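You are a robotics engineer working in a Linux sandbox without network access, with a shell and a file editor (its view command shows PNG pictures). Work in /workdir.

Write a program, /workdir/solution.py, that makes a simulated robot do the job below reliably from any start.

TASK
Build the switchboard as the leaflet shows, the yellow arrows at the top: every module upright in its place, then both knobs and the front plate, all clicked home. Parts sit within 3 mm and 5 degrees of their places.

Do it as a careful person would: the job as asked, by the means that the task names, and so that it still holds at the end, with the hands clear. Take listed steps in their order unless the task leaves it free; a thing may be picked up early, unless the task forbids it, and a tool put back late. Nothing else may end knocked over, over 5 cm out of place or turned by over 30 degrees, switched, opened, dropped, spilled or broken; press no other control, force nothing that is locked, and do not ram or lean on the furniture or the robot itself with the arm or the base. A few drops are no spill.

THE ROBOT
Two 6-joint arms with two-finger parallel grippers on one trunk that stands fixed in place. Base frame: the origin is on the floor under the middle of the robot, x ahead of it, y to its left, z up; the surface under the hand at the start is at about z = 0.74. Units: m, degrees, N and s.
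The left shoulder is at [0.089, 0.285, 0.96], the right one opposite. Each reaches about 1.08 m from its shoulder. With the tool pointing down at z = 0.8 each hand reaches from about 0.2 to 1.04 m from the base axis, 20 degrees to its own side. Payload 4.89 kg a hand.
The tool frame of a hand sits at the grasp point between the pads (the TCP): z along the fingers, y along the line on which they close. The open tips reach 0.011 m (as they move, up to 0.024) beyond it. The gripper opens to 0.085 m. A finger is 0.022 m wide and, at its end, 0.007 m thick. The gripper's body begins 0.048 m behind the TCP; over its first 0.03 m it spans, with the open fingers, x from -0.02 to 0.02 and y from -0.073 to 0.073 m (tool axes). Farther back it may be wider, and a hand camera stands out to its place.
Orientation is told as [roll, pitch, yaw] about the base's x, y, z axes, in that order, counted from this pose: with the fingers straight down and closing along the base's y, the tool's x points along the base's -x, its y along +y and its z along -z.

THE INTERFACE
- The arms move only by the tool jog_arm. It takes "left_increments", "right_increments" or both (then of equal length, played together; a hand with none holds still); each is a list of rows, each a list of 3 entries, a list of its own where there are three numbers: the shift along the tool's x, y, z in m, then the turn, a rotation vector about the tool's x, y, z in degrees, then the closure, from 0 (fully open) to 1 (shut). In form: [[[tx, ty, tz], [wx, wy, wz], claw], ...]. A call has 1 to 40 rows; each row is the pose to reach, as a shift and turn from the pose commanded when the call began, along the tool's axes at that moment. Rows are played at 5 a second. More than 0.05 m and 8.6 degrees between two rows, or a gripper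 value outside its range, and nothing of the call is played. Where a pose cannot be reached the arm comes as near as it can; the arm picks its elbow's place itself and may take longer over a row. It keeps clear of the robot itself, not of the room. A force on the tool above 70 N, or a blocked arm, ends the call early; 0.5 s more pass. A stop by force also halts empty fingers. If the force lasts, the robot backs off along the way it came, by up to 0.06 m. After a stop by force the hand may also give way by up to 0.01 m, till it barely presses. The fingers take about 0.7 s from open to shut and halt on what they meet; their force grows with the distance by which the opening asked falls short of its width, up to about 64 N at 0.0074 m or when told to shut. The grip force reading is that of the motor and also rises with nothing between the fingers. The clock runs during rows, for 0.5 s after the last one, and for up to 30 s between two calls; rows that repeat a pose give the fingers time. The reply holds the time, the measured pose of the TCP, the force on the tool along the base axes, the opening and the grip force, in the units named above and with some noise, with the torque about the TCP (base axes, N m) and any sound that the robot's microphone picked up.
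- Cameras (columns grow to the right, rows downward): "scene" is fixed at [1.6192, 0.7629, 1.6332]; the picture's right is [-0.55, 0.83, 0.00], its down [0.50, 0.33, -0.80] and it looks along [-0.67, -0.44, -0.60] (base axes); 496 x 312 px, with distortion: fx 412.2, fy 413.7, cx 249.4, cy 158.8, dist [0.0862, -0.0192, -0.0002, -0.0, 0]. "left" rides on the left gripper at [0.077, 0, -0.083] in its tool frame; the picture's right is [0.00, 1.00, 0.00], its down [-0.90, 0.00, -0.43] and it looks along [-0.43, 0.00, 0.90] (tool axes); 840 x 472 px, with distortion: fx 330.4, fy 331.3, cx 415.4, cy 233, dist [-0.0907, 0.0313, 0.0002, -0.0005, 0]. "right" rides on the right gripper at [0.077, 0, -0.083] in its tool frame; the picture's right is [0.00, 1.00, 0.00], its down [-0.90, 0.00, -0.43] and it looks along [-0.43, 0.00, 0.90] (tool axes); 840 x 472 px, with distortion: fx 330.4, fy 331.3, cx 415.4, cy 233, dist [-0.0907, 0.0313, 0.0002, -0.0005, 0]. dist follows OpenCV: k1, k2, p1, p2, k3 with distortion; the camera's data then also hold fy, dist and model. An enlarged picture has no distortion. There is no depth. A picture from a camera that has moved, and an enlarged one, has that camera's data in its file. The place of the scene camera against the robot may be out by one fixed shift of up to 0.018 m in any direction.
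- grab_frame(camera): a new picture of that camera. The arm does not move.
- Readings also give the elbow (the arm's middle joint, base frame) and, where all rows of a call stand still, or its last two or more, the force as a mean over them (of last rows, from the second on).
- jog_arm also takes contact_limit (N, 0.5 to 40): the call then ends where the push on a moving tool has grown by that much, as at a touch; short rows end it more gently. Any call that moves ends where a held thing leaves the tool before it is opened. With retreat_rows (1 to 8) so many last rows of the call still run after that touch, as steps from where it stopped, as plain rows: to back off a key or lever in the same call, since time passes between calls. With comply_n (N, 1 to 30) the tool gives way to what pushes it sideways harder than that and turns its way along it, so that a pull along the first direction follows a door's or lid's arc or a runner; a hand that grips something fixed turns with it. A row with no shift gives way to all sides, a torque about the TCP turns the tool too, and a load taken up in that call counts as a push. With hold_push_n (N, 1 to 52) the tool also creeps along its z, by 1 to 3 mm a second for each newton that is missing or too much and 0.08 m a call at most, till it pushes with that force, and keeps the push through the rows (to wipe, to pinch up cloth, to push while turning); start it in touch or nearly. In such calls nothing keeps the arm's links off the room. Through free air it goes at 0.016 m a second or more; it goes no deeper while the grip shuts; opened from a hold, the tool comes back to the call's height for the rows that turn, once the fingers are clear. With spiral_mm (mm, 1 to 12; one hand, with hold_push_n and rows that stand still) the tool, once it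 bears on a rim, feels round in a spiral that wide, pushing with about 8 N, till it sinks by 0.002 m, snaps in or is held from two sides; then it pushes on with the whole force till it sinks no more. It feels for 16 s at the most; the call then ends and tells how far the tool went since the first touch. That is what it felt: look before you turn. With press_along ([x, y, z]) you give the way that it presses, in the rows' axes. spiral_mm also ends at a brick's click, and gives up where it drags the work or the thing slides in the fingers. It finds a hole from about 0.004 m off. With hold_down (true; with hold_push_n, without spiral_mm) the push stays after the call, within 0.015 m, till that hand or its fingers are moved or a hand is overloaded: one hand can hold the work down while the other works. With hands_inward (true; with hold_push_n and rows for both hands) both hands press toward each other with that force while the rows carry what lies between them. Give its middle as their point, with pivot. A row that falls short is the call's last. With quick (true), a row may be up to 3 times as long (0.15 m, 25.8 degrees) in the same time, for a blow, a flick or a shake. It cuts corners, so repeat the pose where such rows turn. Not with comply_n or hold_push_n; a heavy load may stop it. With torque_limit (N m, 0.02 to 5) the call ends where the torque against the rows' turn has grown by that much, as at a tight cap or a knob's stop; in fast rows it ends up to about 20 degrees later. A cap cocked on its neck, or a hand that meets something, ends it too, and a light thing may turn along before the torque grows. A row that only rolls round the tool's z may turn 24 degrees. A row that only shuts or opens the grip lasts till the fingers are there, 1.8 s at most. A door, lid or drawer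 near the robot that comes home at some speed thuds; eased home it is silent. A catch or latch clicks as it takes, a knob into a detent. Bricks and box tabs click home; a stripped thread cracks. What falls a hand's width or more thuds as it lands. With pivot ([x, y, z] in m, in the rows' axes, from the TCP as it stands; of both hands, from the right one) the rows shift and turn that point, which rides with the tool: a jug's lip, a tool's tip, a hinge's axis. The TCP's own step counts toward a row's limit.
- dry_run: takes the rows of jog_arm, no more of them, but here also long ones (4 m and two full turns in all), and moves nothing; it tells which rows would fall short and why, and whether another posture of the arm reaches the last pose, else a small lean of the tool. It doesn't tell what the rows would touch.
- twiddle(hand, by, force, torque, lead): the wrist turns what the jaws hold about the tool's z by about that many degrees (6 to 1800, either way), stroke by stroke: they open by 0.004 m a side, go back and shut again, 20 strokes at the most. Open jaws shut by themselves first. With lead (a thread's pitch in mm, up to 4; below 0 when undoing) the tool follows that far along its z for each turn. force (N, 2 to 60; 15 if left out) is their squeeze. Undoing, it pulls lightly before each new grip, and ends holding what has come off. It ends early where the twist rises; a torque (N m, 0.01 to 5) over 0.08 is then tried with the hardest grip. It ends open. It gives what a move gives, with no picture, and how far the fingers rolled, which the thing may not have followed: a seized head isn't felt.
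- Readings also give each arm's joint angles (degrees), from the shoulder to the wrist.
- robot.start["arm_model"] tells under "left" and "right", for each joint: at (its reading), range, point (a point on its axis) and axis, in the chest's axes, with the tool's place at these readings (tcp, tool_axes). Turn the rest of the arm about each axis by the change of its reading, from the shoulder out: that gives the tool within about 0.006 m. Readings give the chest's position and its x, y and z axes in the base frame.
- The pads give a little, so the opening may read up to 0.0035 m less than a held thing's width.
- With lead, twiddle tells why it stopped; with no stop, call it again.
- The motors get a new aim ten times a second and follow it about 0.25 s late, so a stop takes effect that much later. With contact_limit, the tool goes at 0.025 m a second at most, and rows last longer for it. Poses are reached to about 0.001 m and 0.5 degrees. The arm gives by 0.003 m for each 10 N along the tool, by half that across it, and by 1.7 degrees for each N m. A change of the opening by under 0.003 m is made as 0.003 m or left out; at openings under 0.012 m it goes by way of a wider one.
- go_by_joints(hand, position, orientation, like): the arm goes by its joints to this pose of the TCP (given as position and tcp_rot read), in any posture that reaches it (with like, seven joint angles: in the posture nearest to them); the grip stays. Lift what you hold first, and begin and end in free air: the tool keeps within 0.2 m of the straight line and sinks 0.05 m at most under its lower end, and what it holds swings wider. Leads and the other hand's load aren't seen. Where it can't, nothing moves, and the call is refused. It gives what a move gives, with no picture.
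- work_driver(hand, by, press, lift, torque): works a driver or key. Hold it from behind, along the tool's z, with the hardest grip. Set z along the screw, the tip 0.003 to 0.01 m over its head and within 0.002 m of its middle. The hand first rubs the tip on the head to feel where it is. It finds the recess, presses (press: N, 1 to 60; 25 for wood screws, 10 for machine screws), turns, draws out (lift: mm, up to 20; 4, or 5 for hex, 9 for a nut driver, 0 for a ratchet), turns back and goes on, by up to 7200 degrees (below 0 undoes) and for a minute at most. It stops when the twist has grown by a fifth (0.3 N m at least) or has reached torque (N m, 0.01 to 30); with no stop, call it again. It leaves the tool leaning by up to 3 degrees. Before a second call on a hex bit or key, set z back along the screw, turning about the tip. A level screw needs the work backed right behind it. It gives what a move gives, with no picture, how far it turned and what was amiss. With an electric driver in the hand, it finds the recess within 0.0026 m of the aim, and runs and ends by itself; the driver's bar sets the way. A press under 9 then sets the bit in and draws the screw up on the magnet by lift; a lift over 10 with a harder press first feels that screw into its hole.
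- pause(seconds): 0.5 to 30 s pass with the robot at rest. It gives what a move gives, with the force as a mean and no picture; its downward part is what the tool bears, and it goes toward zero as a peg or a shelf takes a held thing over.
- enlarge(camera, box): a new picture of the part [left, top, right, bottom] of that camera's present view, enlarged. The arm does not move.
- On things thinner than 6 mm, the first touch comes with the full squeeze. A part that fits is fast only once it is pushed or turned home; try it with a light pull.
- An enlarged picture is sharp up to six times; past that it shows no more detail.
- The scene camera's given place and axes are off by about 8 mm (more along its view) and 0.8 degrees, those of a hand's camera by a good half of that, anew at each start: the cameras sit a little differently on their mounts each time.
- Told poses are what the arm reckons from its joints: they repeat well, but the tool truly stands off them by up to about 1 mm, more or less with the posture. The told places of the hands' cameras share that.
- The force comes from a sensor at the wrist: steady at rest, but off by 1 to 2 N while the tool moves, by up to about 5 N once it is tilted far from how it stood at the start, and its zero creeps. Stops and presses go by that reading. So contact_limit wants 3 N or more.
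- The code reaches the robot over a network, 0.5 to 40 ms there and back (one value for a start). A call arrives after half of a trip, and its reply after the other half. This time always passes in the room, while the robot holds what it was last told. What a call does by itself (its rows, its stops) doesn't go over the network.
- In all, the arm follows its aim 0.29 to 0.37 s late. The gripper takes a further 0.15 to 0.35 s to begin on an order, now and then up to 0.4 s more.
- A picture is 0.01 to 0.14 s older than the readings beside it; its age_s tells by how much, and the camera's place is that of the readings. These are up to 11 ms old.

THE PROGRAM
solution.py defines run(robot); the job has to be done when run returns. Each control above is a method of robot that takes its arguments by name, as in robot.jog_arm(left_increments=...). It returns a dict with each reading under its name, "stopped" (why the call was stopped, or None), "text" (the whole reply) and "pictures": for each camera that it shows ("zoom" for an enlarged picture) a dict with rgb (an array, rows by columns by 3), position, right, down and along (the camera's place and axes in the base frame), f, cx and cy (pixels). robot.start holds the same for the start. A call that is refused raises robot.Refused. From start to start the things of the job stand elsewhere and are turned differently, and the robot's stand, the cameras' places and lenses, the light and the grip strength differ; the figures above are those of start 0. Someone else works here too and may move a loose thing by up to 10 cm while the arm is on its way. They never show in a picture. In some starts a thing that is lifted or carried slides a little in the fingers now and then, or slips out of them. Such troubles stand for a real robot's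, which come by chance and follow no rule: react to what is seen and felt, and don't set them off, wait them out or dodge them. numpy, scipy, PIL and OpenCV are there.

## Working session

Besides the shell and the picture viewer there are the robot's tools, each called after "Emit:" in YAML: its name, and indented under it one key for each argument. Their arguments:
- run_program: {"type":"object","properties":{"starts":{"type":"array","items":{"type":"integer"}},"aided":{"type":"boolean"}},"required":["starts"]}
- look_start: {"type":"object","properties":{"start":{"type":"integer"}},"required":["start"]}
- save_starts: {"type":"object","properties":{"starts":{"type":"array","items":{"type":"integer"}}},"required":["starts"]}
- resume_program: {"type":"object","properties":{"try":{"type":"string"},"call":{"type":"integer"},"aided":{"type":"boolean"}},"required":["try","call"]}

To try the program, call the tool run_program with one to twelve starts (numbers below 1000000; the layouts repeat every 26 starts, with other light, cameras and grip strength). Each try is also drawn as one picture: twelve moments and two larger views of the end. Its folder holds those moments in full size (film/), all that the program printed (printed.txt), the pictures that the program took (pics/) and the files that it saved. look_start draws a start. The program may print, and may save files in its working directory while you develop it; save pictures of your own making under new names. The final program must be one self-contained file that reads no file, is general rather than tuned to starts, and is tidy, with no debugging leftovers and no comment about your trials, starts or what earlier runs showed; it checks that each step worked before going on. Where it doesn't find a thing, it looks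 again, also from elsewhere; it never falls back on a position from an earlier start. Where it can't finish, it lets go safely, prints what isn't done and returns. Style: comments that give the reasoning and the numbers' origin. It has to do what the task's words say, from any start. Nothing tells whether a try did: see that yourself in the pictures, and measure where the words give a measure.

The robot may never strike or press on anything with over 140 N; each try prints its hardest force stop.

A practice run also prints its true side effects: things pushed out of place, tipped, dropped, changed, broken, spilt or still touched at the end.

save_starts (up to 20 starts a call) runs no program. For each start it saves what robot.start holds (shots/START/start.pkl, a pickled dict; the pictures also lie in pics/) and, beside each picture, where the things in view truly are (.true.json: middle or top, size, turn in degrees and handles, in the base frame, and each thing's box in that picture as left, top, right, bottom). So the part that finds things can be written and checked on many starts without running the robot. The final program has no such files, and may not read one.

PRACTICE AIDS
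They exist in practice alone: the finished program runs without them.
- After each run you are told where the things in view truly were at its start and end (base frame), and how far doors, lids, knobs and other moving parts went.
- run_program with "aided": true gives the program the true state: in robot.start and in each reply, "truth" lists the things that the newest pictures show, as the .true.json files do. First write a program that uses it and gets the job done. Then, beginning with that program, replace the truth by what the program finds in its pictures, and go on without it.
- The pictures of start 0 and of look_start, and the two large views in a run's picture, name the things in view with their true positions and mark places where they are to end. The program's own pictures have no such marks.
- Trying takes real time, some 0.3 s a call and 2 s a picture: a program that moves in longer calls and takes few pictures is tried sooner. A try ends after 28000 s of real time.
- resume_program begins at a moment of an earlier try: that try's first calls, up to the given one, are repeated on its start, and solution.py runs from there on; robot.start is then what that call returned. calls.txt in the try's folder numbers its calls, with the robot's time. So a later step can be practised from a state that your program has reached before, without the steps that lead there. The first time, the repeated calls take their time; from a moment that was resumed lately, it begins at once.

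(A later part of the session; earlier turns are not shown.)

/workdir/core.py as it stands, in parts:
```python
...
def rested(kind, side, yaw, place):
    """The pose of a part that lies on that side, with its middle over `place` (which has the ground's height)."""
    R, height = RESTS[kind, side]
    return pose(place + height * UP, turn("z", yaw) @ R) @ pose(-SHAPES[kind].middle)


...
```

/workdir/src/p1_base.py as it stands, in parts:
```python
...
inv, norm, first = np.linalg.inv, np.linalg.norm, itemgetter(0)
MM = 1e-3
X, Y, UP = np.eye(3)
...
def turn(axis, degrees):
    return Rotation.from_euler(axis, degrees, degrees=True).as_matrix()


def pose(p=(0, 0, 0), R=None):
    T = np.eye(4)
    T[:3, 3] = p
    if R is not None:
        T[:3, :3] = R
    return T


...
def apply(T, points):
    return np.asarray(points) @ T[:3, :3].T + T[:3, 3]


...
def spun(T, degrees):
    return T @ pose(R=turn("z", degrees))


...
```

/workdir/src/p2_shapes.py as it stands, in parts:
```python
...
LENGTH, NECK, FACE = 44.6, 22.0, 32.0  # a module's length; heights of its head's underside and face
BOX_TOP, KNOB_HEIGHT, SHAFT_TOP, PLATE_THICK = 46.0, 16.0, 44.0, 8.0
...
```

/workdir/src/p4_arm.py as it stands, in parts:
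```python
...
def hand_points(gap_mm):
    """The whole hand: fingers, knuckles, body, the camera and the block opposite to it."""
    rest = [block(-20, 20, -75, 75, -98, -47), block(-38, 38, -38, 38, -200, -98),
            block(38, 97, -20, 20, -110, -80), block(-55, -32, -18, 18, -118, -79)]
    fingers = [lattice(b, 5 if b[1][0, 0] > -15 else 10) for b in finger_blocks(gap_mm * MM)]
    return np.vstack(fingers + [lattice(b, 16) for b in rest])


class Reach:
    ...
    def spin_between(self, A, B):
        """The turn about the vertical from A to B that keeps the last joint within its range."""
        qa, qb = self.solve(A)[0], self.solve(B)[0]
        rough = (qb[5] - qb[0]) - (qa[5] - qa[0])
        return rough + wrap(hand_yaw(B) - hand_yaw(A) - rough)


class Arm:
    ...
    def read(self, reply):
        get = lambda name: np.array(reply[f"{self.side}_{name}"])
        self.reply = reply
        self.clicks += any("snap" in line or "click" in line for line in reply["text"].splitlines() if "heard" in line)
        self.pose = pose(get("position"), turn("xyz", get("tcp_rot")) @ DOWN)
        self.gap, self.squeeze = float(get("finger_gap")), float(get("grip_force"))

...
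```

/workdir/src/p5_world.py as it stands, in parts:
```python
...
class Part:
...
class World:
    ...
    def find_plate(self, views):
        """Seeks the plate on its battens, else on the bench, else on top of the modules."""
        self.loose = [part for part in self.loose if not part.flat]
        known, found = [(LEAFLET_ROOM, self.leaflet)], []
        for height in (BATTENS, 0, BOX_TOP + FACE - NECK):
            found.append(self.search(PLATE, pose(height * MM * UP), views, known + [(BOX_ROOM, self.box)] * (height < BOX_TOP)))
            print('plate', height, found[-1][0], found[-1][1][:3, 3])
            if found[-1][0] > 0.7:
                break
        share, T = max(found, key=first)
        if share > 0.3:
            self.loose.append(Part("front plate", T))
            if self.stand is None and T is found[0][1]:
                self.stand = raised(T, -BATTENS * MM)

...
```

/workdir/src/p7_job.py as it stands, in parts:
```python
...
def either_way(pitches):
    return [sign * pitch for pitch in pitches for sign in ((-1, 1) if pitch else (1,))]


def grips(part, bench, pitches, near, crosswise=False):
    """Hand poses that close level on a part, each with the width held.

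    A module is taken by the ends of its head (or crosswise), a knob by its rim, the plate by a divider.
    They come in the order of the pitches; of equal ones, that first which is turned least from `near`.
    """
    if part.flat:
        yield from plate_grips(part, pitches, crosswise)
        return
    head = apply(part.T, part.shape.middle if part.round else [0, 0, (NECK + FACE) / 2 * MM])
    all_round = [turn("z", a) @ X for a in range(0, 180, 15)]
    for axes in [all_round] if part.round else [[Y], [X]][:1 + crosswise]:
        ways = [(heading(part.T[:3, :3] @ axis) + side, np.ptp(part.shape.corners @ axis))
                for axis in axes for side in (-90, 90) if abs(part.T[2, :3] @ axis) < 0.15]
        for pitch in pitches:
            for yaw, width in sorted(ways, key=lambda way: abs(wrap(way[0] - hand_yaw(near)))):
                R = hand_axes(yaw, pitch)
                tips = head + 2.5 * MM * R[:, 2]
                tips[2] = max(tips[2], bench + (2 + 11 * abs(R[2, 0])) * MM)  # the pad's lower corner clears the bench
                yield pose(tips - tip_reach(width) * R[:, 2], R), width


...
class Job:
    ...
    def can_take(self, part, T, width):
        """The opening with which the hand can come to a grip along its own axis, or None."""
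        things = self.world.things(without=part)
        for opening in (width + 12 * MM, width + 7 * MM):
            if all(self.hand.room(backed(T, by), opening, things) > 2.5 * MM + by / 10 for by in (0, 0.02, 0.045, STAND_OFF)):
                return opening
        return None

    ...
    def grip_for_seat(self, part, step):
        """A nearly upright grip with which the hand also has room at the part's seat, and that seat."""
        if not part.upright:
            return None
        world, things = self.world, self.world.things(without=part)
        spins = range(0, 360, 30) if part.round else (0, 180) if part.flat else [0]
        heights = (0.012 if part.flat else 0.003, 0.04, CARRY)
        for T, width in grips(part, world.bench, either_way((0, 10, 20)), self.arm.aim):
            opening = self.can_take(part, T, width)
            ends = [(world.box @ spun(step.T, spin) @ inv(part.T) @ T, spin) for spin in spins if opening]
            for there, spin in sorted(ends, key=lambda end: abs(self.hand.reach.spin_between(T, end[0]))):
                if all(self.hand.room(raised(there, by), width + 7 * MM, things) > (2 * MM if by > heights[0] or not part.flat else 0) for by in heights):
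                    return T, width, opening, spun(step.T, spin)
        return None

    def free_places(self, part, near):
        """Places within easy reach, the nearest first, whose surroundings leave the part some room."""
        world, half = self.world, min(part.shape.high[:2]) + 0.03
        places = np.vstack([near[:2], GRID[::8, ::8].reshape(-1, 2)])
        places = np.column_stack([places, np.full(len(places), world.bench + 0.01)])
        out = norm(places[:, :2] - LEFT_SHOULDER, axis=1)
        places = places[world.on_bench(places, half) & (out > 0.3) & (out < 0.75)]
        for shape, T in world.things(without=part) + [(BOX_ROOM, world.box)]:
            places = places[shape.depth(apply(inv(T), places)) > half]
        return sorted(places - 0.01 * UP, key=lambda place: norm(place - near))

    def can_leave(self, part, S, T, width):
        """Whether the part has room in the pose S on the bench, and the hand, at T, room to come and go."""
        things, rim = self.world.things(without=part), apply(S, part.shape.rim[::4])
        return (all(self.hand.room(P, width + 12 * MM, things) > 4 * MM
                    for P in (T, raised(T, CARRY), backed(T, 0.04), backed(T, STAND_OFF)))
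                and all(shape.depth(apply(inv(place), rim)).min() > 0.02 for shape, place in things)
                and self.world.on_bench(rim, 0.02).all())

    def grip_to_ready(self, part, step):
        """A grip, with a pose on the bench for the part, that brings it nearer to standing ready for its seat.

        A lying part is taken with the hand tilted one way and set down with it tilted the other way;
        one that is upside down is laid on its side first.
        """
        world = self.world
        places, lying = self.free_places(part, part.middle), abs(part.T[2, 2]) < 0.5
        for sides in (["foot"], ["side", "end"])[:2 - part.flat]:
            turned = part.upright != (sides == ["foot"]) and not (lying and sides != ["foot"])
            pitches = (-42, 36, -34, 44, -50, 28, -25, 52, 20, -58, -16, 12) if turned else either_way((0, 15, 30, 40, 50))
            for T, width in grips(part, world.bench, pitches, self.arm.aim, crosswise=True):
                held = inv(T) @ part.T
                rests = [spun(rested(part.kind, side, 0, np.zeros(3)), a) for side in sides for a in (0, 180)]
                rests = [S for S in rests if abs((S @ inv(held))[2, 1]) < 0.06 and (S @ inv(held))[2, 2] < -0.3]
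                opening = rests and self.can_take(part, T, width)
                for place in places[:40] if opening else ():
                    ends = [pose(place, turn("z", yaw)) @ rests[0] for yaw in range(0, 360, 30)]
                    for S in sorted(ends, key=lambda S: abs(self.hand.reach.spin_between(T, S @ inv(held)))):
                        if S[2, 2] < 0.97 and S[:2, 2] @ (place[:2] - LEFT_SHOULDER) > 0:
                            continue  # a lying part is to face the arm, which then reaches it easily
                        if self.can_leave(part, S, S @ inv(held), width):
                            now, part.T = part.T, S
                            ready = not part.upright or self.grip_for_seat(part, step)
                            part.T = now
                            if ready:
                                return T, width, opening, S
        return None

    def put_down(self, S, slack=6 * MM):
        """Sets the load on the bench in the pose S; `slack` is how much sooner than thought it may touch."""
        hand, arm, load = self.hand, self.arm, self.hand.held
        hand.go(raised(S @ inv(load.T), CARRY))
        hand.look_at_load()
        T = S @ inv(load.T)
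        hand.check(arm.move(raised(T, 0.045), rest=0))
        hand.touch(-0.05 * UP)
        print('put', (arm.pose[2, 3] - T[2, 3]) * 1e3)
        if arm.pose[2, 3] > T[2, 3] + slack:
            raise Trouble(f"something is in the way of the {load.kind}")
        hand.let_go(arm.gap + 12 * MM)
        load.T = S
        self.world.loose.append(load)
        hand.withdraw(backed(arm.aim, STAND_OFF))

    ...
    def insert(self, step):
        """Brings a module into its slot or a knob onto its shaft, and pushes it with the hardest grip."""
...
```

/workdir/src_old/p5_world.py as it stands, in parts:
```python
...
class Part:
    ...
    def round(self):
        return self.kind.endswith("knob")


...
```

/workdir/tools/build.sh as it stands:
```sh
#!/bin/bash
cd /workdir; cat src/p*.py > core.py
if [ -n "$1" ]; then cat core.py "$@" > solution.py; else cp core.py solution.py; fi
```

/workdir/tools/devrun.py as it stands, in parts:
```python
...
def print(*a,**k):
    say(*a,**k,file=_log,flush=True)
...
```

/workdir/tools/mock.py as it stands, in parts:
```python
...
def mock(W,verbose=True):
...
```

```bash
cd /workdir && cat > tools/sub.py <<'E'
def sub(path,old,new):
    s=open('/workdir/src/'+path).read(); assert s.count(old)==1,(path,s.count(old),old); open('/workdir/src/'+path,'w').write(s.replace(old,new))
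E
python3 - <<'E'
import sys; sys.path.insert(0,'tools')
from sub import sub
sub('p5_world.py','found[-1][0] > 0.7','found[-1][0] > 0.5')
sub('p7_job.py','''    head = apply(part.T, part.shape.middle if part.round else [0, 0, (NECK + FACE) / 2 * MM])
''','''    # A lying knob is taken near its top, so that the fingers clear the bench once it stands.
    head = apply(part.T, MM * UP * (KNOB_HEIGHT * (0.5 if part.upright else 0.8) if part.round else (NECK + FACE) / 2))
''')
sub('p7_job.py','either_way((0, 10, 20)), self.arm.aim)','either_way([0] if part.flat else (0, 10, 20)), self.arm.aim)')
E
tools/build.sh tools/devrun.py; cat > tools/m4.py <<'E'
from mock import *
def loadW(s):
    W=World(); W.top,W.box,W.stand,W.leaflet,L=pickle.load(open(f'/workdir/data/W{s}.pkl','rb')); W.loose=[Part(*p) for p in L]; return W
if __name__=='__main__':
    for s in map(int,sys.argv[2:]): print('start',s); mock(loadW(s),int(sys.argv[1]))
E
python3 tools/m4.py 2 0 | head -24 | cut -c1-200;  python3 tools/m4.py 1 8 11 | cut -c1-200
```

```text
start 0
   take two-way switch [0.575 0.314 0.757] [0.575 0.314 0.786 yaw -13 pitch 0] margin 33 
   seat two-way switch [0.919 0.171 0.811 yaw -0 pitch 0]
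   take light switch [0.717 0.324 0.757] [0.717 0.324 0.786 yaw 17 pitch 0] margin 57 
   seat light switch [0.896 0.171 0.811 yaw -0 pitch 0]
   take light switch [0.522 0.314 0.757] [0.522 0.314 0.786 yaw -25 pitch 0] margin 24 
   seat light switch [0.874 0.171 0.811 yaw -0 pitch 0]
   take light switch [0.61  0.008 0.757] [0.610 0.008 0.786 yaw 2 pitch 0] margin 59 
   seat light switch [0.851 0.171 0.811 yaw -0 pitch 0]
   take bell push [0.309 0.224 0.75 ] [0.305 0.227 0.770 yaw 135 pitch -15] margin 9 
   put [0.388 0.318 0.75 ] [0.384 0.320 0.770 yaw 150 pitch -15]
   take bell push [0.388 0.318 0.75 ] [0.380 0.323 0.770 yaw 150 pitch 0] margin 2 
   put [0.388 0.318 0.75 ] [0.380 0.323 0.770 yaw 150 pitch 0]
   take bell push [0.388 0.318 0.75 ] [0.380 0.323 0.770 yaw 150 pitch 0] margin 2 
   put [0.388 0.318 0.75 ] [0.380 0.323 0.770 yaw 150 pitch 0]
   take bell push [0.388 0.318 0.75 ] [0.380 0.323 0.770 yaw 150 pitch 0] margin 2 
   put [0.388 0.318 0.75 ] [0.380 0.323 0.770 yaw 150 pitch 0]
   TROUBLE bell push the bell push won't stand ready
   take two-way switch [0.495 0.217 0.75 ] [0.480 0.207 0.769 yaw 34 pitch -25] margin 17 
   put [0.484 0.158 0.757] [0.498 0.166 0.777 yaw 30 pitch 60]
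   take two-way switch [0.484 0.158 0.757] [0.484 0.158 0.786 yaw 30 pitch 0] margin 28 
   seat two-way switch [0.806 0.172 0.811 yaw 180 pitch 0]
   take fan regulator [0.679 0.164 0.762] [0.679 0.164 0.786 yaw 97 pitch 0] margin 59 
   seat fan regulator [0.908 0.237 0.811 yaw -0 pitch 0]
start 8
   TROUBLE bell push the bell push won't stand ready
   take white knob [0.997 0.379 0.748] [0.993 0.379 0.769 yaw 0 pitch -10] margin 21 
   seat white knob [0.881 0.181 0.826 yaw 6 pitch -10]
   take black knob [1.113 0.385 0.752] [1.105 0.387 0.768 yaw -15 pitch -40] margin 5 
   put [0.836 0.35  0.752] [0.839 0.358 0.768 yaw -111 pitch -40]
   take black knob [0.836 0.35  0.752] [0.831 0.337 0.771 yaw 69 pitch -25] margin 36 
   put [0.836 0.35  0.748] [0.833 0.369 0.762 yaw 99 pitch 64]
   take black knob [0.836 0.35  0.748] [0.836 0.350 0.769 yaw 105 pitch 0] margin 48 
   take front plate [1.083 0.182 0.767] [1.076 0.215 0.790 yaw 1 pitch -40] margin 11 ('off', array([-0.008, -0.033,  0.009]))
   put [0.548 0.126 0.744] [0.558 0.158 0.767 yaw -30 pitch -40]
   take front plate [0.548 0.126 0.744] [0.565 0.155 0.767 yaw 150 pitch 0] margin 9 ('off', array([ 0.   , -0.033,  0.003]))
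   seat front plate [0.843 0.144 0.813 yaw 6 pitch 0]
   rows 1150
start 11
   take white knob [0.851 0.565 0.748] [0.851 0.565 0.769 yaw 135 pitch 0] margin 45 
   take black knob [0.965 0.645 0.748] [0.961 0.646 0.769 yaw -15 pitch -10] margin 21 
   seat black knob [0.872 0.300 0.826 yaw -4 pitch -10]
   take front plate [1.028 0.506 0.767] [1.008 0.532 0.790 yaw 45 pitch -15] margin 11 ('off', array([-0.011, -0.033,  0.004]))
   put [0.676 0.126 0.744] [0.650 0.146 0.767 yaw 60 pitch -15]
   take front plate [0.676 0.126 0.744] [0.647 0.143 0.767 yaw -120 pitch 0] margin 54 ('off', array([-0.   , -0.033,  0.003]))
   seat front plate [0.822 0.312 0.813 yaw -49 pitch 0]
   rows 999
```

```bash
cd /workdir && python3 - <<'E'
import sys; sys.path.insert(0,'tools')
from sub import sub
s=open('src/p7_job.py').read()
a=s.index('    def grip_to_ready'); b=s.index('    def put_down')
s=s[:a]+'''    def handholds(self, part, sides):
        """Grips that can be taken and that can set the part down on one of these sides; with that resting pose.

        To turn a part by a right angle, it is taken with the hand tilted one way and set down with it tilted the other.
        """
        turning = not part.upright if sides == ["foot"] else abs(part.T[2, 2]) > 0.5
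        pitches = (-42, 36, -34, 44, -50, 28, -25, 52, 20, -58, -16, 12) if turning else either_way((0, 15, 30, 40, 50))
        for T, width in grips(part, self.world.bench, pitches, self.arm.aim, crosswise=True):
            for rest in (spun(rested(part.kind, side, 0, np.zeros(3)), a) for side in sides for a in (0, 180)):
                there = rest @ inv(part.T) @ T
                if abs(there[2, 1]) < 0.06 and there[2, 2] < -0.3:  # jaws level, fingers downward
                    opening = self.can_take(part, T, width)
                    if opening:
                        yield T, width, opening, rest
                    break

    def grip_to_ready(self, part, step):
        """A grip, and a pose on the bench from which the part can go to its seat, or else at least be stood up."""
        places = self.free_places(part, part.middle)
        for sides in (["foot"], ["side", "end"])[:2 - part.flat]:
            for T, width, opening, rest in self.handholds(part, sides):
                hand = inv(part.T) @ T
                for place in places[:30]:
                    ends = [pose(place, turn("z", yaw)) @ rest for yaw in range(0, 360, 30)]
                    for S in sorted(ends, key=lambda S: abs(self.hand.reach.spin_between(T, S @ hand))):
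                        if self.can_leave(part, S, S @ hand, width):
                            now, part.T = part.T, S
                            ready = self.grip_for_seat(part, step) if part.upright else any(self.handholds(part, ["foot"]))
                            part.T = now
                            if ready:
                                return T, width, opening, S
        return None

'''+s[b:]
open('src/p7_job.py','w').write(s)
sub('p7_job.py','min(part.shape.high[:2]) + 0.03','min(part.shape.high[:2]) + (0.03 if part.flat else 0.04)')
sub('p7_job.py','(out > 0.3) & (out < 0.75)','(out > 0.35) & (out < 0.75)')
E
tools/build.sh tools/devrun.py; time python3 tools/m4.py 2 0 | head -24 | cut -c1-200; time python3 tools/m4.py 1 8 11 17| cut -c1-200
```

```text
start 0
   take two-way switch [0.575 0.314 0.757] [0.575 0.314 0.786 yaw -13 pitch 0] margin 33 
   seat two-way switch [0.919 0.171 0.811 yaw -0 pitch 0]
   take light switch [0.717 0.324 0.757] [0.717 0.324 0.786 yaw 17 pitch 0] margin 57 
   seat light switch [0.896 0.171 0.811 yaw -0 pitch 0]
   take light switch [0.522 0.314 0.757] [0.522 0.314 0.786 yaw -25 pitch 0] margin 24 
   seat light switch [0.874 0.171 0.811 yaw -0 pitch 0]
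   take light switch [0.61  0.008 0.757] [0.610 0.008 0.786 yaw 2 pitch 0] margin 59 
   seat light switch [0.851 0.171 0.811 yaw -0 pitch 0]
   take bell push [0.309 0.224 0.75 ] [0.305 0.227 0.770 yaw 135 pitch -15] margin 9 
   put [0.452 0.126 0.75 ] [0.448 0.128 0.770 yaw 150 pitch -15]
   take bell push [0.452 0.126 0.75 ] [0.437 0.135 0.769 yaw -30 pitch -25] margin 8 
   put [0.452 0.126 0.757] [0.466 0.118 0.777 yaw -30 pitch 60]
   take bell push [0.452 0.126 0.757] [0.452 0.126 0.786 yaw -30 pitch 0] margin 27 
   seat bell push [0.829 0.172 0.811 yaw 180 pitch 0]
   take two-way switch [0.495 0.217 0.75 ] [0.480 0.207 0.769 yaw 34 pitch -25] margin 17 
   put [0.484 0.158 0.757] [0.498 0.166 0.777 yaw 30 pitch 60]
   take two-way switch [0.484 0.158 0.757] [0.484 0.158 0.786 yaw 30 pitch 0] margin 28 
   seat two-way switch [0.806 0.172 0.811 yaw 180 pitch 0]
   take fan regulator [0.679 0.164 0.762] [0.679 0.164 0.786 yaw 97 pitch 0] margin 59 
   seat fan regulator [0.908 0.237 0.811 yaw -0 pitch 0]
   take light switch [0.779 0.051 0.757] [0.779 0.051 0.786 yaw -8 pitch 0] margin 45 
   seat light switch [0.874 0.237 0.811 yaw -0 pitch 0]
   take light switch [0.56  0.22  0.757] [0.560 0.220 0.786 yaw 30 pitch 0] margin 35 
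start 8
   take white knob [0.997 0.379 0.748] [0.993 0.379 0.769 yaw 0 pitch -10] margin 21 
   seat white knob [0.881 0.181 0.826 yaw 6 pitch -10]
   take black knob [1.113 0.385 0.752] [1.105 0.387 0.768 yaw -15 pitch -40] margin 5 
   put [0.836 0.35  0.752] [0.828 0.353 0.768 yaw -21 pitch -40]
   take black knob [0.836 0.35  0.752] [0.840 0.348 0.773 yaw -21 pitch 0] margin 47 
   put [0.836 0.35  0.752] [0.840 0.348 0.773 yaw -21 pitch 0]
   take black knob [0.836 0.35  0.752] [0.840 0.348 0.773 yaw -21 pitch 0] margin 47 
   put [0.836 0.35  0.752] [0.840 0.348 0.773 yaw -21 pitch 0]
   take black knob [0.836 0.35  0.752] [0.840 0.348 0.773 yaw -21 pitch 0] margin 47 
   put [0.836 0.35  0.752] [0.840 0.348 0.773 yaw -21 pitch 0]
   TROUBLE black knob the black knob won't stand ready
   take front plate [1.083 0.182 0.767] [1.076 0.215 0.790 yaw 1 pitch -40] margin 11 ('off', array([-0.008, -0.033,  0.009]))
   put [0.548 0.126 0.744] [0.525 0.151 0.767 yaw 30 pitch -40]
   take front plate [0.548 0.126 0.744] [0.532 0.155 0.767 yaw -150 pitch 0] margin 35 ('off', array([-0.   , -0.033,  0.003]))
   seat front plate [0.837 0.210 0.813 yaw -174 pitch 0]
   rows 1246
start 11
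   take white knob [0.851 0.565 0.748] [0.851 0.565 0.769 yaw 135 pitch 0] margin 45 
   take black knob [0.965 0.645 0.748] [0.961 0.646 0.769 yaw -15 pitch -10] margin 21 
   seat black knob [0.872 0.300 0.826 yaw -4 pitch -10]
   take front plate [1.028 0.506 0.767] [1.008 0.532 0.790 yaw 45 pitch -15] margin 11 ('off', array([-0.011, -0.033,  0.004]))
   put [0.676 0.126 0.744] [0.650 0.146 0.767 yaw 60 pitch -15]
   take front plate [0.676 0.126 0.744] [0.647 0.143 0.767 yaw -120 pitch 0] margin 54 ('off', array([-0.   , -0.033,  0.003]))
   seat front plate [0.822 0.312 0.813 yaw -49 pitch 0]
   rows 999
start 17
   take white knob [0.822 0.558 0.748] [0.822 0.558 0.769 yaw -135 pitch 0] margin 18 
   take black knob [0.974 0.662 0.748] [0.971 0.663 0.769 yaw -30 pitch -10] margin 8 
   seat black knob [0.900 0.359 0.826 yaw -42 pitch -10]
   take front plate [1.029 0.507 0.767] [1.008 0.534 0.790 yaw 46 pitch -15] margin 11 ('off', array([-0.011, -0.033,  0.004]))
   put [0.644 0.126 0.744] [0.618 0.146 0.767 yaw 60 pitch -15]
   take front plate [0.644 0.126 0.744] [0.615 0.143 0.767 yaw -120 pitch 0] margin 49 ('off', array([-0.   , -0.033,  0.003]))
   seat front plate [0.848 0.345 0.813 yaw -132 pitch 0]
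   rows 964
real	0m3.686s
user	0m3.811s
sys	0m0.037s

real	0m13.683s
user	0m13.331s
sys	0m0.101s
```

```bash
cd /workdir && python3 - <<'E'
import sys; sys.path.insert(0,'tools')
from sub import sub
sub('p7_job.py','''                if abs(there[2, 1]) < 0.06 and there[2, 2] < -0.3:  # jaws level, fingers downward
''','''                lowest = apply(there, hand_points(round(width / MM) + 12))[:, 2].min()
                if abs(there[2, 1]) < 0.06 and there[2, 2] < -0.45 and lowest > 1.4 * MM:  # jaws level, fingers downward
''')
E
tools/build.sh tools/devrun.py; time python3 tools/m4.py 1 0 8 11 17| cut -c1-200 | grep -v plate
```

```text
start 0
   take white knob [1.024 0.297 0.748] [1.016 0.297 0.768 yaw 0 pitch -20] margin 23 
   seat white knob [0.901 0.237 0.825 yaw -0 pitch -20]
   take black knob [1.096 0.276 0.748] [1.084 0.283 0.767 yaw -30 pitch -40] margin 10 
   put [0.804 0.062 0.748] [0.790 0.062 0.767 yaw 0 pitch -40]
   take black knob [0.804 0.062 0.748] [0.804 0.062 0.769 yaw 0 pitch 0] margin 42 
   put [0.612 0.062 0.744] [0.593 0.095 0.767 yaw 0 pitch -40]
   rows 988
start 8
   take white knob [0.997 0.379 0.748] [0.993 0.379 0.769 yaw 0 pitch -10] margin 21 
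   seat white knob [0.881 0.181 0.826 yaw 6 pitch -10]
   take black knob [1.113 0.385 0.752] [1.105 0.387 0.768 yaw -15 pitch -40] margin 5 
   put [0.772 0.35  0.752] [0.775 0.358 0.768 yaw -111 pitch -40]
   take black knob [0.772 0.35  0.752] [0.766 0.334 0.769 yaw 69 pitch -34] margin 27 
   put [0.772 0.35  0.748] [0.778 0.366 0.765 yaw 69 pitch 55]
   take black knob [0.772 0.35  0.748] [0.772 0.350 0.769 yaw 75 pitch 0] margin 55 
   put [0.548 0.126 0.744] [0.525 0.151 0.767 yaw 30 pitch -40]
   rows 1195
start 11
   take white knob [0.851 0.565 0.748] [0.851 0.565 0.769 yaw 135 pitch 0] margin 45 
   take black knob [0.965 0.645 0.748] [0.961 0.646 0.769 yaw -15 pitch -10] margin 21 
   seat black knob [0.872 0.300 0.826 yaw -4 pitch -10]
   put [0.676 0.126 0.744] [0.650 0.146 0.767 yaw 60 pitch -15]
   rows 1022
start 17
   take white knob [0.822 0.558 0.748] [0.822 0.558 0.769 yaw -135 pitch 0] margin 18 
   take black knob [0.974 0.662 0.748] [0.971 0.663 0.769 yaw -30 pitch -10] margin 8 
   seat black knob [0.900 0.359 0.826 yaw -42 pitch -10]
   put [0.644 0.126 0.744] [0.618 0.146 0.767 yaw 60 pitch -15]
   rows 1000
real	0m10.855s
user	0m10.453s
sys	0m0.076s
```

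Emit:
run_program:
  starts: [0,11]

```text
start 0: the program ran to its end; ended at 795 s after 488 calls; force stops 0; side effects: none; picture: runs/015_start0/film.png
truly, at the start (base frame, m): switchboard box middle [0.863, 0.237, 0.763], turned 179.0 degrees; two-way switch middle [0.575, 0.315, 0.758], turned 167.0 degrees; light switch middle [0.716, 0.324, 0.758], turned -165.0 degrees; light switch middle [0.559, 0.22, 0.758], turned -151.0 degrees; light switch middle [0.778, 0.05, 0.758], turned 171.0 degrees; bell push middle [0.31, 0.224, 0.751], turned -45.0 degrees; two-way switch middle [0.495, 0.216, 0.751], turned 34.0 degrees; fan regulator middle [0.677, 0.164, 0.762], turned -84.0 degrees; light switch middle [0.609, 0.008, 0.758], turned -178.0 degrees; light switch middle [0.523, 0.313, 0.758], turned 155.0 degrees; light dimmer middle [0.514, -0.011, 0.762], turned 109.0 degrees; five-pin insert middle [0.645, 0.233, 0.756], turned -92.0 degrees; power switch middle [0.428, 0.244, 0.758], turned -179.0 degrees; phone charger insert middle [0.701, -0.058, 0.75], turned -97.0 degrees; five-pin insert middle [0.371, 0.146, 0.756], turned 64.0 degrees; white fan knob middle [1.024, 0.297, 0.748], turned -63.0 degrees
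truly, at the end (base frame, m): switchboard box middle [0.9, 0.178, 0.763], turned 180.0 degrees; two-way switch middle [0.956, 0.112, 0.783], turned 180.0 degrees; light switch middle [0.911, 0.112, 0.783], turned -180.0 degrees; light switch middle [0.889, 0.178, 0.783], turned 180.0 degrees; light switch middle [0.889, 0.112, 0.783], turned 180.0 degrees; bell push middle [0.866, 0.112, 0.783], turned 180.0 degrees; two-way switch middle [0.844, 0.112, 0.783], turned 180.0 degrees; fan regulator middle [0.945, 0.178, 0.787], turned 180.0 degrees; light switch middle [0.934, 0.112, 0.783], turned -180.0 degrees; light switch middle [0.912, 0.178, 0.783], turned 180.0 degrees; light dimmer middle [0.855, 0.178, 0.787], turned 180.0 degrees; five-pin insert middle [0.946, 0.244, 0.781], turned 180.0 degrees; power switch middle [0.912, 0.244, 0.783], turned 180.0 degrees; phone charger insert middle [0.889, 0.244, 0.781], turned 180.0 degrees; five-pin insert middle [0.856, 0.244, 0.781], turned 180.0 degrees; white fan knob middle [0.945, 0.178, 0.806], turned -66.0 degrees

start 11: the program ran to its end; ended at 434 s after 268 calls; force stops 0; side effects: none; picture: runs/015_start11/film.png
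truly, at the start (base frame, m): switchboard box middle [0.847, 0.334, 0.763], turned -49.0 degrees; two-way switch middle [0.668, 0.129, 0.758], turned -126.0 degrees; light switch middle [0.706, 0.412, 0.758], turned -125.0 degrees; light switch middle [0.631, 0.046, 0.758], turned -148.0 degrees; light switch middle [0.791, 0.155, 0.751], turned -68.0 degrees; bell push middle [0.749, -0.034, 0.751], turned 76.0 degrees; two-way switch middle [0.566, 0.175, 0.758], turned -135.0 degrees; fan regulator middle [0.459, 0.046, 0.762], turned -41.0 degrees; light switch middle [0.718, 0.185, 0.758], turned -134.0 degrees; light switch middle [0.589, 0.315, 0.758], turned -158.0 degrees; light dimmer middle [0.607, -0.057, 0.762], turned 104.0 degrees; five-pin insert middle [0.399, 0.164, 0.756], turned -178.0 degrees; power switch middle [0.485, 0.119, 0.758], turned -165.0 degrees; phone charger insert middle [0.719, 0.041, 0.75], turned 29.0 degrees; five-pin insert middle [0.639, 0.377, 0.756], turned 48.0 degrees; white fan knob middle [0.851, 0.565, 0.748], turned -133.0 degrees
truly, at the end (base frame, m): switchboard box middle [0.851, 0.335, 0.763], turned -50.0 degrees; two-way switch middle [0.938, 0.335, 0.783], turned -50.0 degrees; light switch middle [0.909, 0.369, 0.783], turned -50.0 degrees; light switch middle [0.88, 0.403, 0.783], turned -50.0 degrees; light switch middle [0.791, 0.155, 0.751], turned -68.0 degrees; bell push middle [0.923, 0.352, 0.783], turned -49.0 degrees; two-way switch middle [0.865, 0.421, 0.783], turned -50.0 degrees; fan regulator middle [0.822, 0.369, 0.788], turned -49.0 degrees; light switch middle [0.894, 0.386, 0.783], turned -50.0 degrees; light switch middle [0.589, 0.315, 0.758], turned -158.0 degrees; light dimmer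 middle [0.607, -0.057, 0.762], turned 104.0 degrees; five-pin insert middle [0.399, 0.164, 0.756], turned -178.0 degrees; power switch middle [0.485, 0.119, 0.758], turned -165.0 degrees; phone charger insert middle [0.719, 0.041, 0.75], turned 29.0 degrees; five-pin insert middle [0.639, 0.377, 0.756], turned 48.0 degrees; white fan knob middle [0.851, 0.565, 0.748], turned -133.0 degrees
```

```bash
cd /workdir; ls runs | tail -2; grep -v '^  #' runs/015_start0/log.txt | sed 's/  */ /g' | cut -c1-170 | tail -150
```

```text
015_start0
015_start11
pushed -1.4791379483789502
== bell push
took bell push [0.3098 0.224 0.7503] 0.0449 37.6 [-0.0003 0.0004 0.0001]
held bell push 0.88 [ 0.2028 -0.2319 -0.2608] [-0.0404 0.6844 0.0573]
put 0.2423187609821298
took bell push [0.4514 0.1258 0.7503] 0.0449 38.1 [ 0.0001 0.0004 -0.0005]
held bell push 0.93 [-0.9868 0.0254 -0.0812] [-0.0499 0.479 0.3483]
put -0.693708407824345
took bell push [0.451 0.1262 0.7573] 0.0449 43.1 [ 0.0004 0.0006 -0.0003]
held bell push 0.95 [-0.1929 -0.0444 0.4158] [ 0.0053 -0.6748 -0.0592]
box 0.92 [ 0.4609 -0.2399] 0.12
held bell push 0.95 [ 0.107 0.3685 -0.379 ] [ 0.0756 -0.2746 0.0546]
box 0.9 [ 0.4381 -0.3939] -0.0
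settled 0 0.39
proud 1.4575534669063472
pushed -1.2424465330935774
== two-way switch
took two-way switch [0.4956 0.2163 0.7503] 0.0449 37.6 [ 0.0004 0.0001 -0.0001]
held two-way switch 0.95 [-1.1652 -0.09 -0.1718] [ 0.0043 0.4089 -0.1941]
put -1.1324037106248408
took two-way switch [0.4838 0.158 0.7573] 0.0449 37.4 [ 0. -0.0001 -0.0003]
held two-way switch 0.97 [ 0.3903 -0.0863 0.1682] [ 0.0036 -0.4208 -0.1577]
box 0.92 [0.65 0.0545] 0.19
held two-way switch 0.92 [-0.0896 0.1499 -0.5122] [ 0.0426 0.8791 -0.1555]
box 0.91 [-0.2112 0.0321] 0.0
settled 0 0.37
proud 1.4431905354262975
pushed -1.8568094645736721
== fan regulator
took fan regulator [0.6773 0.1637 0.7618] 0.0452 37.9 [ 0.0006 0.0007 -0.0002]
Trouble: stopped in row 2 (left hand): the held thing left the tool; the commanded pose is now the measured one
box 0.84 [0.6011 0.1349] 0.1
recover True Counter()
took fan regulator [0.6694 0.149 0.7618] 0.0449 37.6 [ 0.0002 -0.0004 -0.0001]
held fan regulator 0.83 [0.3205 0.0864 0.0999] [ 0.0343 0.0893 -0.2548]
box 0.87 [-0.1298 -0.1852] -0.03
held fan regulator 0.82 [-0.1114 -0.2253 0.034 ] [ 0.0122 -0.0616 -0.0402]
box 0.89 [ 0.1708 -0.082 ] -0.02
settled 0 0.39
proud 1.4324857560363835
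pushed -0.16751424396366232
== light switch
took light switch [0.5227 0.3127 0.7573] 0.0449 37.3 [-0.0003 -0.0005 -0.0003]
held light switch 0.93 [ 0.7706 -0.1426 -0.5193] [ 0.0397 -0.2266 -0.1615]
box 0.83 [ 0.9271 -0.2915] -0.03
held light switch 0.94 [-0.0481 0.1582 0.409 ] [ 0.077 0.1941 -0.0392]
box 0.88 [-0.0255 0.2543] -0.02
settled 4 0.65
proud 7.014168271811783
pushed -0.5858317281882686
== light switch
took light switch [0.5587 0.2201 0.7573] 0.0449 37.4 [ 0.0001 -0.0004 0.0002]
held light switch 0.96 [0.3996 0.2847 2.4756] [0.0527 0.3803 0.0415]
box 0.84 [ 0.9775 -0.1059] -0.08
held light switch 0.92 [-0.0169 -0.2037 0.3346] [-0.0473 0.0922 -0.0756]
box 0.86 [-0.1207 -0.0583] 0.03
settled 1 0.39
proud 1.2892306809104692
pushed -3.5107693190894462
== dimmer
took dimmer [ 0.5141 -0.0107 0.7618] 0.0452 39.9 [-0. 0.0001 -0.0005]
Trouble: stopped in row 7 (left hand): the held thing left the tool; the commanded pose is now the measured one
box 0.74 [ 0.2385 -0.0824] -0.09
recover True Counter()
took dimmer [0.6761 0.0737 0.7618] 0.0449 37.1 [-0.0001 0.0007 0.0001]
held dimmer 0.84 [ 0.0984 -0.0732 3.921 ] [-0.0244 -0.5092 0.1191]
box 0.87 [ 0.1995 -0.134 ] 0.05
held dimmer 0.9 [-0.3774 0.0309 1.2104] [-0.0312 0.5727 0.1331]
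box 0.89 [0.0803 0.0521] 0.03
settled 4 0.63
proud 1.1683729380267405
pushed -0.3316270619733164
== five-pin insert
took five-pin insert [0.6443 0.233 0.7558] 0.0449 37.3 [ 0.0007 -0.0003 0.0003]
held five-pin insert 0.98 [ 0.2813 -0.2908 0.2912] [-0.049 -0.2394 -0.0395]
box 0.86 [ 0.3731 -0.1873] 0.01
held five-pin insert 0.97 [-0.0963 0.1754 -0.3419] [0.0285 0.1011 0.1215]
box 0.88 [0.0984 0.0476] 0.0
settled 0 0.29
proud 1.6493007350698585
pushed 0.049300735069812696
== power switch
took power switch [0.4277 0.2436 0.7573] 0.0449 37.2 [-0.0003 -0.0001 -0.0005]
held power switch 0.97 [ 0.4824 0.2227 -0.0027] [-0.0267 0.4545 0.1858]
box 0.87 [0.7638 0.1655] -0.12
held power switch 0.93 [ 0.0571 -0.2683 -0.0108] [-0.0918 0.0578 0.0295]
box 0.88 [-0.0827 -0.1628] -0.0
settled 0 0.19
proud 6.505145285754854
pushed 0.005145285754903917
== charger
took charger [ 0.7018 -0.0573 0.7501] 0.0449 37.7 [-0.0002 -0.0003 0.0004]
held charger 0.95 [-0.8424 0.0374 0.2733] [-0.0456 0.7202 0.2801]
put 0.06222294206459367
took charger [ 0.7089 -0.0346 0.7558] 0.0449 37.8 [ 0.0002 0.0001 -0.0004]
held charger 0.95 [-0.0512 0.0038 0.5917] [-0.0255 0.7582 0.1199]
box 0.84 [0.4681 0.1637] -0.06
held charger 0.95 [ 0.0369 -0.0594 0.2235] [-0.0156 0.2173 0.0423]
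box 0.88 [ 0.0767 -0.2699] -0.03
settled 5 0.47
proud 0.5929365235384232
pushed -3.5070634764615694
== five-pin insert
took five-pin insert [0.3708 0.1464 0.7558] 0.0449 37.4 [ 0.0003 0.0008 -0.0006]
held five-pin insert 0.99 [ 0.493 0.0898 -0.0977] [ 0.0295 -0.4759 -0.1708]
box 0.86 [0.0937 0.3665] 0.01
held five-pin insert 0.99 [-0.1296 -0.2207 0.0321] [-0.043 -0.1239 -0.0581]
box 0.88 [-0.1052 -0.2366] 0.0
settled 0 0.39
proud 1.166860230553901
pushed -0.23313976944605574
== white knob
took white knob [1.0235 0.2968 0.7478] 0.0277 36.3 [-0.0005 -0.0001 0.0004]
held white knob 0.92 [ 0.3082 -0.009 -0.4109] [-0.0117 -0.345 0.018 ]
box 0.89 [-0.1873 0.0913] -0.09
held white knob 0.87 [-0.036 0.144 0.0223] [ 0.0148 0.1249 -0.0149]
box 0.91 [0.1882 0.1031] -0.01
settled 1 0.29
proud 2.5507231055842405
pushed -1.149276894415796
== black knob
took black knob [1.0953 0.2759 0.7478] 0.0242 36.6 [-0.0001 0.0004 -0.0001]
held black knob 0.91 [-0.1947 0.075 0.7101] [-0.0038 -0.3942 0.0009]
put -0.11529179388414246
took black knob [0.7404 0.2865 0.7478] 0.0238 37.6 [ 0.0003 -0.0001 -0.0004]
held black knob 0.91 [ 0.2954 0.0217 -0.5749] [ 0.0118 -0.7949 0.0044]
box 0.84 [ 0.8431 -0.13 ] 0.03
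held black knob 0.89 [-0.2179 0.0804 0.1391] [0.0115 0.4218 0.0003]
box 0.88 [ 0.1173 -0.0127] 0.02
settled 1 0.29
proud 2.235821690271367
pushed -4.964178309728728
== front plate
plate seen 0.5802139037433155 0.08821650319512829
took front plate [1.0866 0.1295 0.7668] 0.0195 63.4 [ 0.0001 -0.0001 0.0004]
held front plate 0.96 [ 0.7504 -0.2669 -2.1429] [-0.2117 -0.0941 -0.3247]
put 0.6298064117650215
plate seen 0.9801136363636364 0.8342317464461162
took front plate [0.6128 0.0939 0.7438] 0.0195 64.2 [-0.0001 0. -0.0001]
held front plate 0.96 [-0.056 -0.0681 -0.7613] [ 0.137 -0.1222 -0.0983]
box 0.84 [ 0.4747 -0.1211] -0.02
held front plate 0.92 [-0.1472 -0.0083 -0.2684] [-0.2366 -0.0005 -0.0001]
box 0.83 [0.2868 0.0478] -0.03
settled 7 1.2
proud 11.771574318300226
box 0.81 [ 0.0584 -0.3273] 0.05
settled 0 0.42
press at 2.7688007449234093
pressed 1.1308373502765743
The switchboard is built.
```

```bash
cd /workdir && grep -v '^  #' runs/015_start0/log.txt | sed 's/  */ /g' | cut -c1-170 | head -48 | grep -v '^held\|^settled'; echo ------; grep -v '^  #' runs/015_start11/log.txt | sed 's/  */ /g' | cut -c1-200 | tail -48; tail -22 runs/015_start0/log.txt | sed 's/  */ /g'| cut -c1-250
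```

```text
cal 5 0.92 0.7397853253684264
plate 23.0 0.9169211973121564 [1.0864 0.1293 0.7628]
stock [('front plate', [1.086, 0.129, 0.767], 1), ('bell push', [0.31, 0.224, 0.75], 0), ('five-pin insert', [0.371, 0.146, 0.756], 1), ('power switch', [0.428, 0.244, 0.
== two-way switch
took two-way switch [0.5747 0.3146 0.7573] 0.0449 37.9 [0.0004 0.0004 0. ]
box 0.31 [1.6317 1.376 ] 0.16
Trouble: the box isn't where it was
put -0.5085504113016004
box 0.22 [2.7179 1.3225] 0.32
recover False Counter()
box 0.96 [ 0.2547 -0.2744] 0.04
plate 23.0 0.8246474555487431 [1.0865 0.1295 0.7628]
stock [('bell push', [0.31, 0.224, 0.75], 0), ('five-pin insert', [0.371, 0.146, 0.756], 1), ('power switch', [0.428, 0.244, 0.757], 1), ('two-way switch', [0.496, 0.216,
took two-way switch [0.4521 0.1261 0.7573] 0.0452 37.7 [ 0.0005 0.0006 -0.0004]
box 0.96 [-0.4405 0.2032] -0.06
box 0.98 [0.2342 0.0687] -0.06
proud 1.1478786516290196
pushed -1.852121348370983
== light switch
took light switch [0.6089 0.0083 0.7573] 0.0449 37.7 [ 0.0004 0.0001 -0.0004]
box 0.89 [ 0.4191 -0.3138] 0.06
box 0.91 [ 0.1984 -0.0104] 0.08
proud 1.3987978672737045
pushed -1.3012021327263312
== light switch
took light switch [0.716 0.3243 0.7573] 0.0449 37.8 [-0.0003 -0.0003 -0.0003]
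box 0.93 [ 0.8544 -0.17 ] 0.13
box 0.95 [0.2108 0.2405] -0.04
proud 6.308142619963597
pushed -1.391857380036443
== light switch
took light switch [0.7776 0.0501 0.7573] 0.0449 37.8 [-0.0006 -0.0006 -0.0003]
box 0.94 [ 0.7407 -0.5414] 0.1
box 0.92 [-0.2932 0.2939] 0.0
------
held bell push 0.97 [-0.2122 -0.021 0.4286] [-0.0283 0.6394 0.1406]
box 0.92 [-0.2205 -0.1535] 0.01
settled 1 0.33
proud 1.3838450508463218
pushed -6.01615494915364
== two-way switch
took two-way switch [0.6678 0.1293 0.7576] 0.0449 38.0 [ 0.0003 0.0002 -0.0003]
held two-way switch 0.97 [-0.0825 0.0917 0.7623] [-0.0067 0.2047 -0.0627]
box 0.88 [0.5069 0.4194] 0.04
held two-way switch 0.95 [ 0.1167 0.1794 -0.3694] [ 0.0102 0.3493 -0.0118]
box 0.93 [0.1477 0.2081] -0.01
settled 0 0.44
proud 1.1105824170237755
pushed -3.889417582976118
== fan regulator
took fan regulator [0.4595 0.0458 0.7621] 0.0449 49.6 [-0.0001 -0.0002 -0.0002]
held fan regulator 0.91 [-0.4637 0.3003 2.8667] [0.0667 0.0235 0.1953]
box 0.88 [ 1.2005 -0.4421] -0.05
held fan regulator 0.88 [-0.0745 0.041 0.2028] [ 0.0709 -0.0533 -0.1175]
box 0.91 [-0.2283 0.1262] 0.09
settled 2 0.4
Trouble: the fan regulator slipped out
box 0.78 [0.2077 0.1741] 0.03
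recover True Counter({'fan regulator': 1})
plate 23.0 0.8652849740932642 [1.0296 0.5061 0.7631]
stock [('five-pin insert', [0.399, 0.164, 0.756], 1), ('power switch', [0.485, 0.118, 0.758], 1), ('light switch', [0.589, 0.314, 0.758], 1), ('dimmer', [0.607, -0.056, 0.762], 1), ('charger', [0.719,
Trouble: no fan regulator is to be seen
box 0.8 [-0.3897 -0.3514] -0.01
recover True Counter({'fan regulator': 1})
plate 23.0 0.8572916666666667 [1.0297 0.5063 0.7631]
stock [('five-pin insert', [0.399, 0.164, 0.756], 1), ('power switch', [0.485, 0.119, 0.758], 1), ('light switch', [0.589, 0.315, 0.758], 1), ('dimmer', [0.607, -0.057, 0.762], 1), ('charger', [0.719,
Trouble: no fan regulator is to be seen
box 0.78 [0.0445 0.3365] 0.0
recover True Counter({'fan regulator': 1})
plate 23.0 0.8562564632885212 [1.0298 0.5063 0.7631]
stock [('five-pin insert', [0.399, 0.164, 0.756], 1), ('power switch', [0.485, 0.119, 0.758], 1), ('light switch', [0.589, 0.314, 0.758], 1), ('dimmer', [0.607, -0.057, 0.762], 1), ('charger', [0.719,
Trouble: no fan regulator is to be seen
box 0.79 [ 0.0431 -0.445 ] -0.01
recover True Counter({'fan regulator': 1})
plate 23.0 0.8609406952965235 [1.0298 0.5061 0.7631]
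stock [('five-pin insert', [0.399, 0.164, 0.756], 1), ('power switch', [0.485, 0.119, 0.758], 1), ('light switch', [0.589, 0.314, 0.758], 1), ('dimmer', [0.607, -0.057, 0.762], 1), ('charger', [0.719,
Trouble: no fan regulator is to be seen
box 0.79 [-0.2142 0.159 ] 0.01
recover True Counter({'fan regulator': 1})
plate 23.0 0.8697001034126164 [1.0295 0.5061 0.7631]
stock [('five-pin insert', [0.399, 0.165, 0.756], 1), ('power switch', [0.485, 0.119, 0.758], 1), ('light switch', [0.589, 0.314, 0.758], 1), ('dimmer', [0.607, -0.057, 0.762], 1), ('charger', [0.719,
Trouble: no fan regulator is to be seen
Not done: fan regulator, light switch, light switch, dimmer, five-pin insert, power switch, charger, five-pin insert, white knob, black knob, front plate
 #474 773.4 2 [-0.0008 -0.0003 0.0005] [0.9008, 0.145, 0.8282] [-0.5, 0.0, -0.4] F [-0.9, -0.6, -1.3] [0.07, -0.16, 0.05] 0.0195 63.5
 #475 774.4 2 [ 0.0006 0.0005 -0.0001] [0.9003, 0.1459, 0.8289] [0.1, -0.1, -0.4] F [-0.5, -0.4, -1.1] [0.03, -0.11, 0.04] 0.0195 63.8
 #476 775.4 2 [ 0.0001 -0.0004 0.0006] [0.8996, 0.1451, 0.8279] [-0.2, 0.3, 0.1] F [-0.6, -0.4, -1.2] [0.04, -0.1, 0.03] 0.0195 63.7
settled 7 1.2
 #477 776.7 7 [-0.0001 0.0001 0.02 ] {'contact_limit': 5} [0.9001, 0.145, 0.8241] [-0.3, 0.2, 0.1] F [-0.7, -0.4, 0.9] [0.02, -0.1, 0.02] 0.0195 62.8 stopped in row 4 (left hand): the force on the tool changed by as much as was asked; the commanded p
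proud 11.771574318300226
 #478 777.9 1 [-0. 0. 0.] [0.9002, 0.145, 0.8238] [0.0, 0.5, 0.1] F [-1.0, -0.6, 0.7] [0.06, -0.15, 0.02] 0.0269 0.6
 #479 779.2 3 [ 0.0004 0.0005 -0.0485] [0.8996, 0.1456, 0.8725] [0.0, 0.5, 0.1] F [-0.7, -0.5, -0.1] [0.11, -0.12, 0.03] 0.0269 0.0
 #480 781.8 10 [-0.0106 0.0508 -0.0945] [0.9102, 0.197, 0.9666] [-0.5, 0.0, 59.8] F [-0.6, -0.5, -0.1] [0.09, -0.1, 0.03] 0.0269 0.0
 #481 look
box 0.81 [ 0.0584 -0.3273] 0.05
 #482 785.2 11 [-0.0073 0.0161 0.103 ] [0.9014, 0.2113, 0.8635] [-0.1, 0.2, -0.3] F [-0.8, -0.5, 0.3] [0.09, -0.13, 0.03] 0.0 51.5
 #483 786.5 3 [ 0.0005 -0.0002 0.04 ] [0.9004, 0.2106, 0.8238] [0.2, -0.2, -0.3] F [-0.8, -0.4, 0.3] [0.09, -0.11, 0.02] 0.0 51.5
settled 0 0.42
 #484 787.6 5 [ 0. -0. 0.012] {'contact_limit': 4} [0.9003, 0.2105, 0.8203] [0.2, -0.2, -0.3] F [-0.7, -0.4, 0.9] [0.05, -0.11, 0.03] 0.0 51.9 stopped in row 3 (left hand): the force on the tool changed by as much as was asked; the commanded pose now
press at 2.7688007449234093
 #485 790.1 9 [ 0. 0. -0.] {'hold_push_n': 50} [0.9004, 0.2104, 0.8187] [0.2, -0.4, -0.3] F [-13.9, 2.3, 50.3] [0.12, 0.4, 0.0] 0.0 54.5 heard: snap
pressed 1.1308373502765743
 #486 791.3 3 [-0.0006 0.0008 -0.0448] [0.901, 0.2121, 0.8347] [-0.1, 0.1, -0.3] F [-0.8, -0.6, -0.4] [0.09, -0.15, 0.03] 0.0 51.3
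 #487 792.3 2 [ 0.0003 -0.0011 -0.0288] [0.9011, 0.2108, 0.8637] [-0.1, 0.1, -0.3] F [-0.4, -0.2, -0.2] [0.06, -0.09, 0.01] 0.0 51.1
The switchboard is built.
 #488 795.2 11 [ 0.2819 0.1075 -0.136 ] [0.6195, 0.3178, 1.001] [0.2, 0.1, 0.2] F [-0.8, -0.1, 0.1] [0.05, -0.13, 0.01] 0.0 51.6
```

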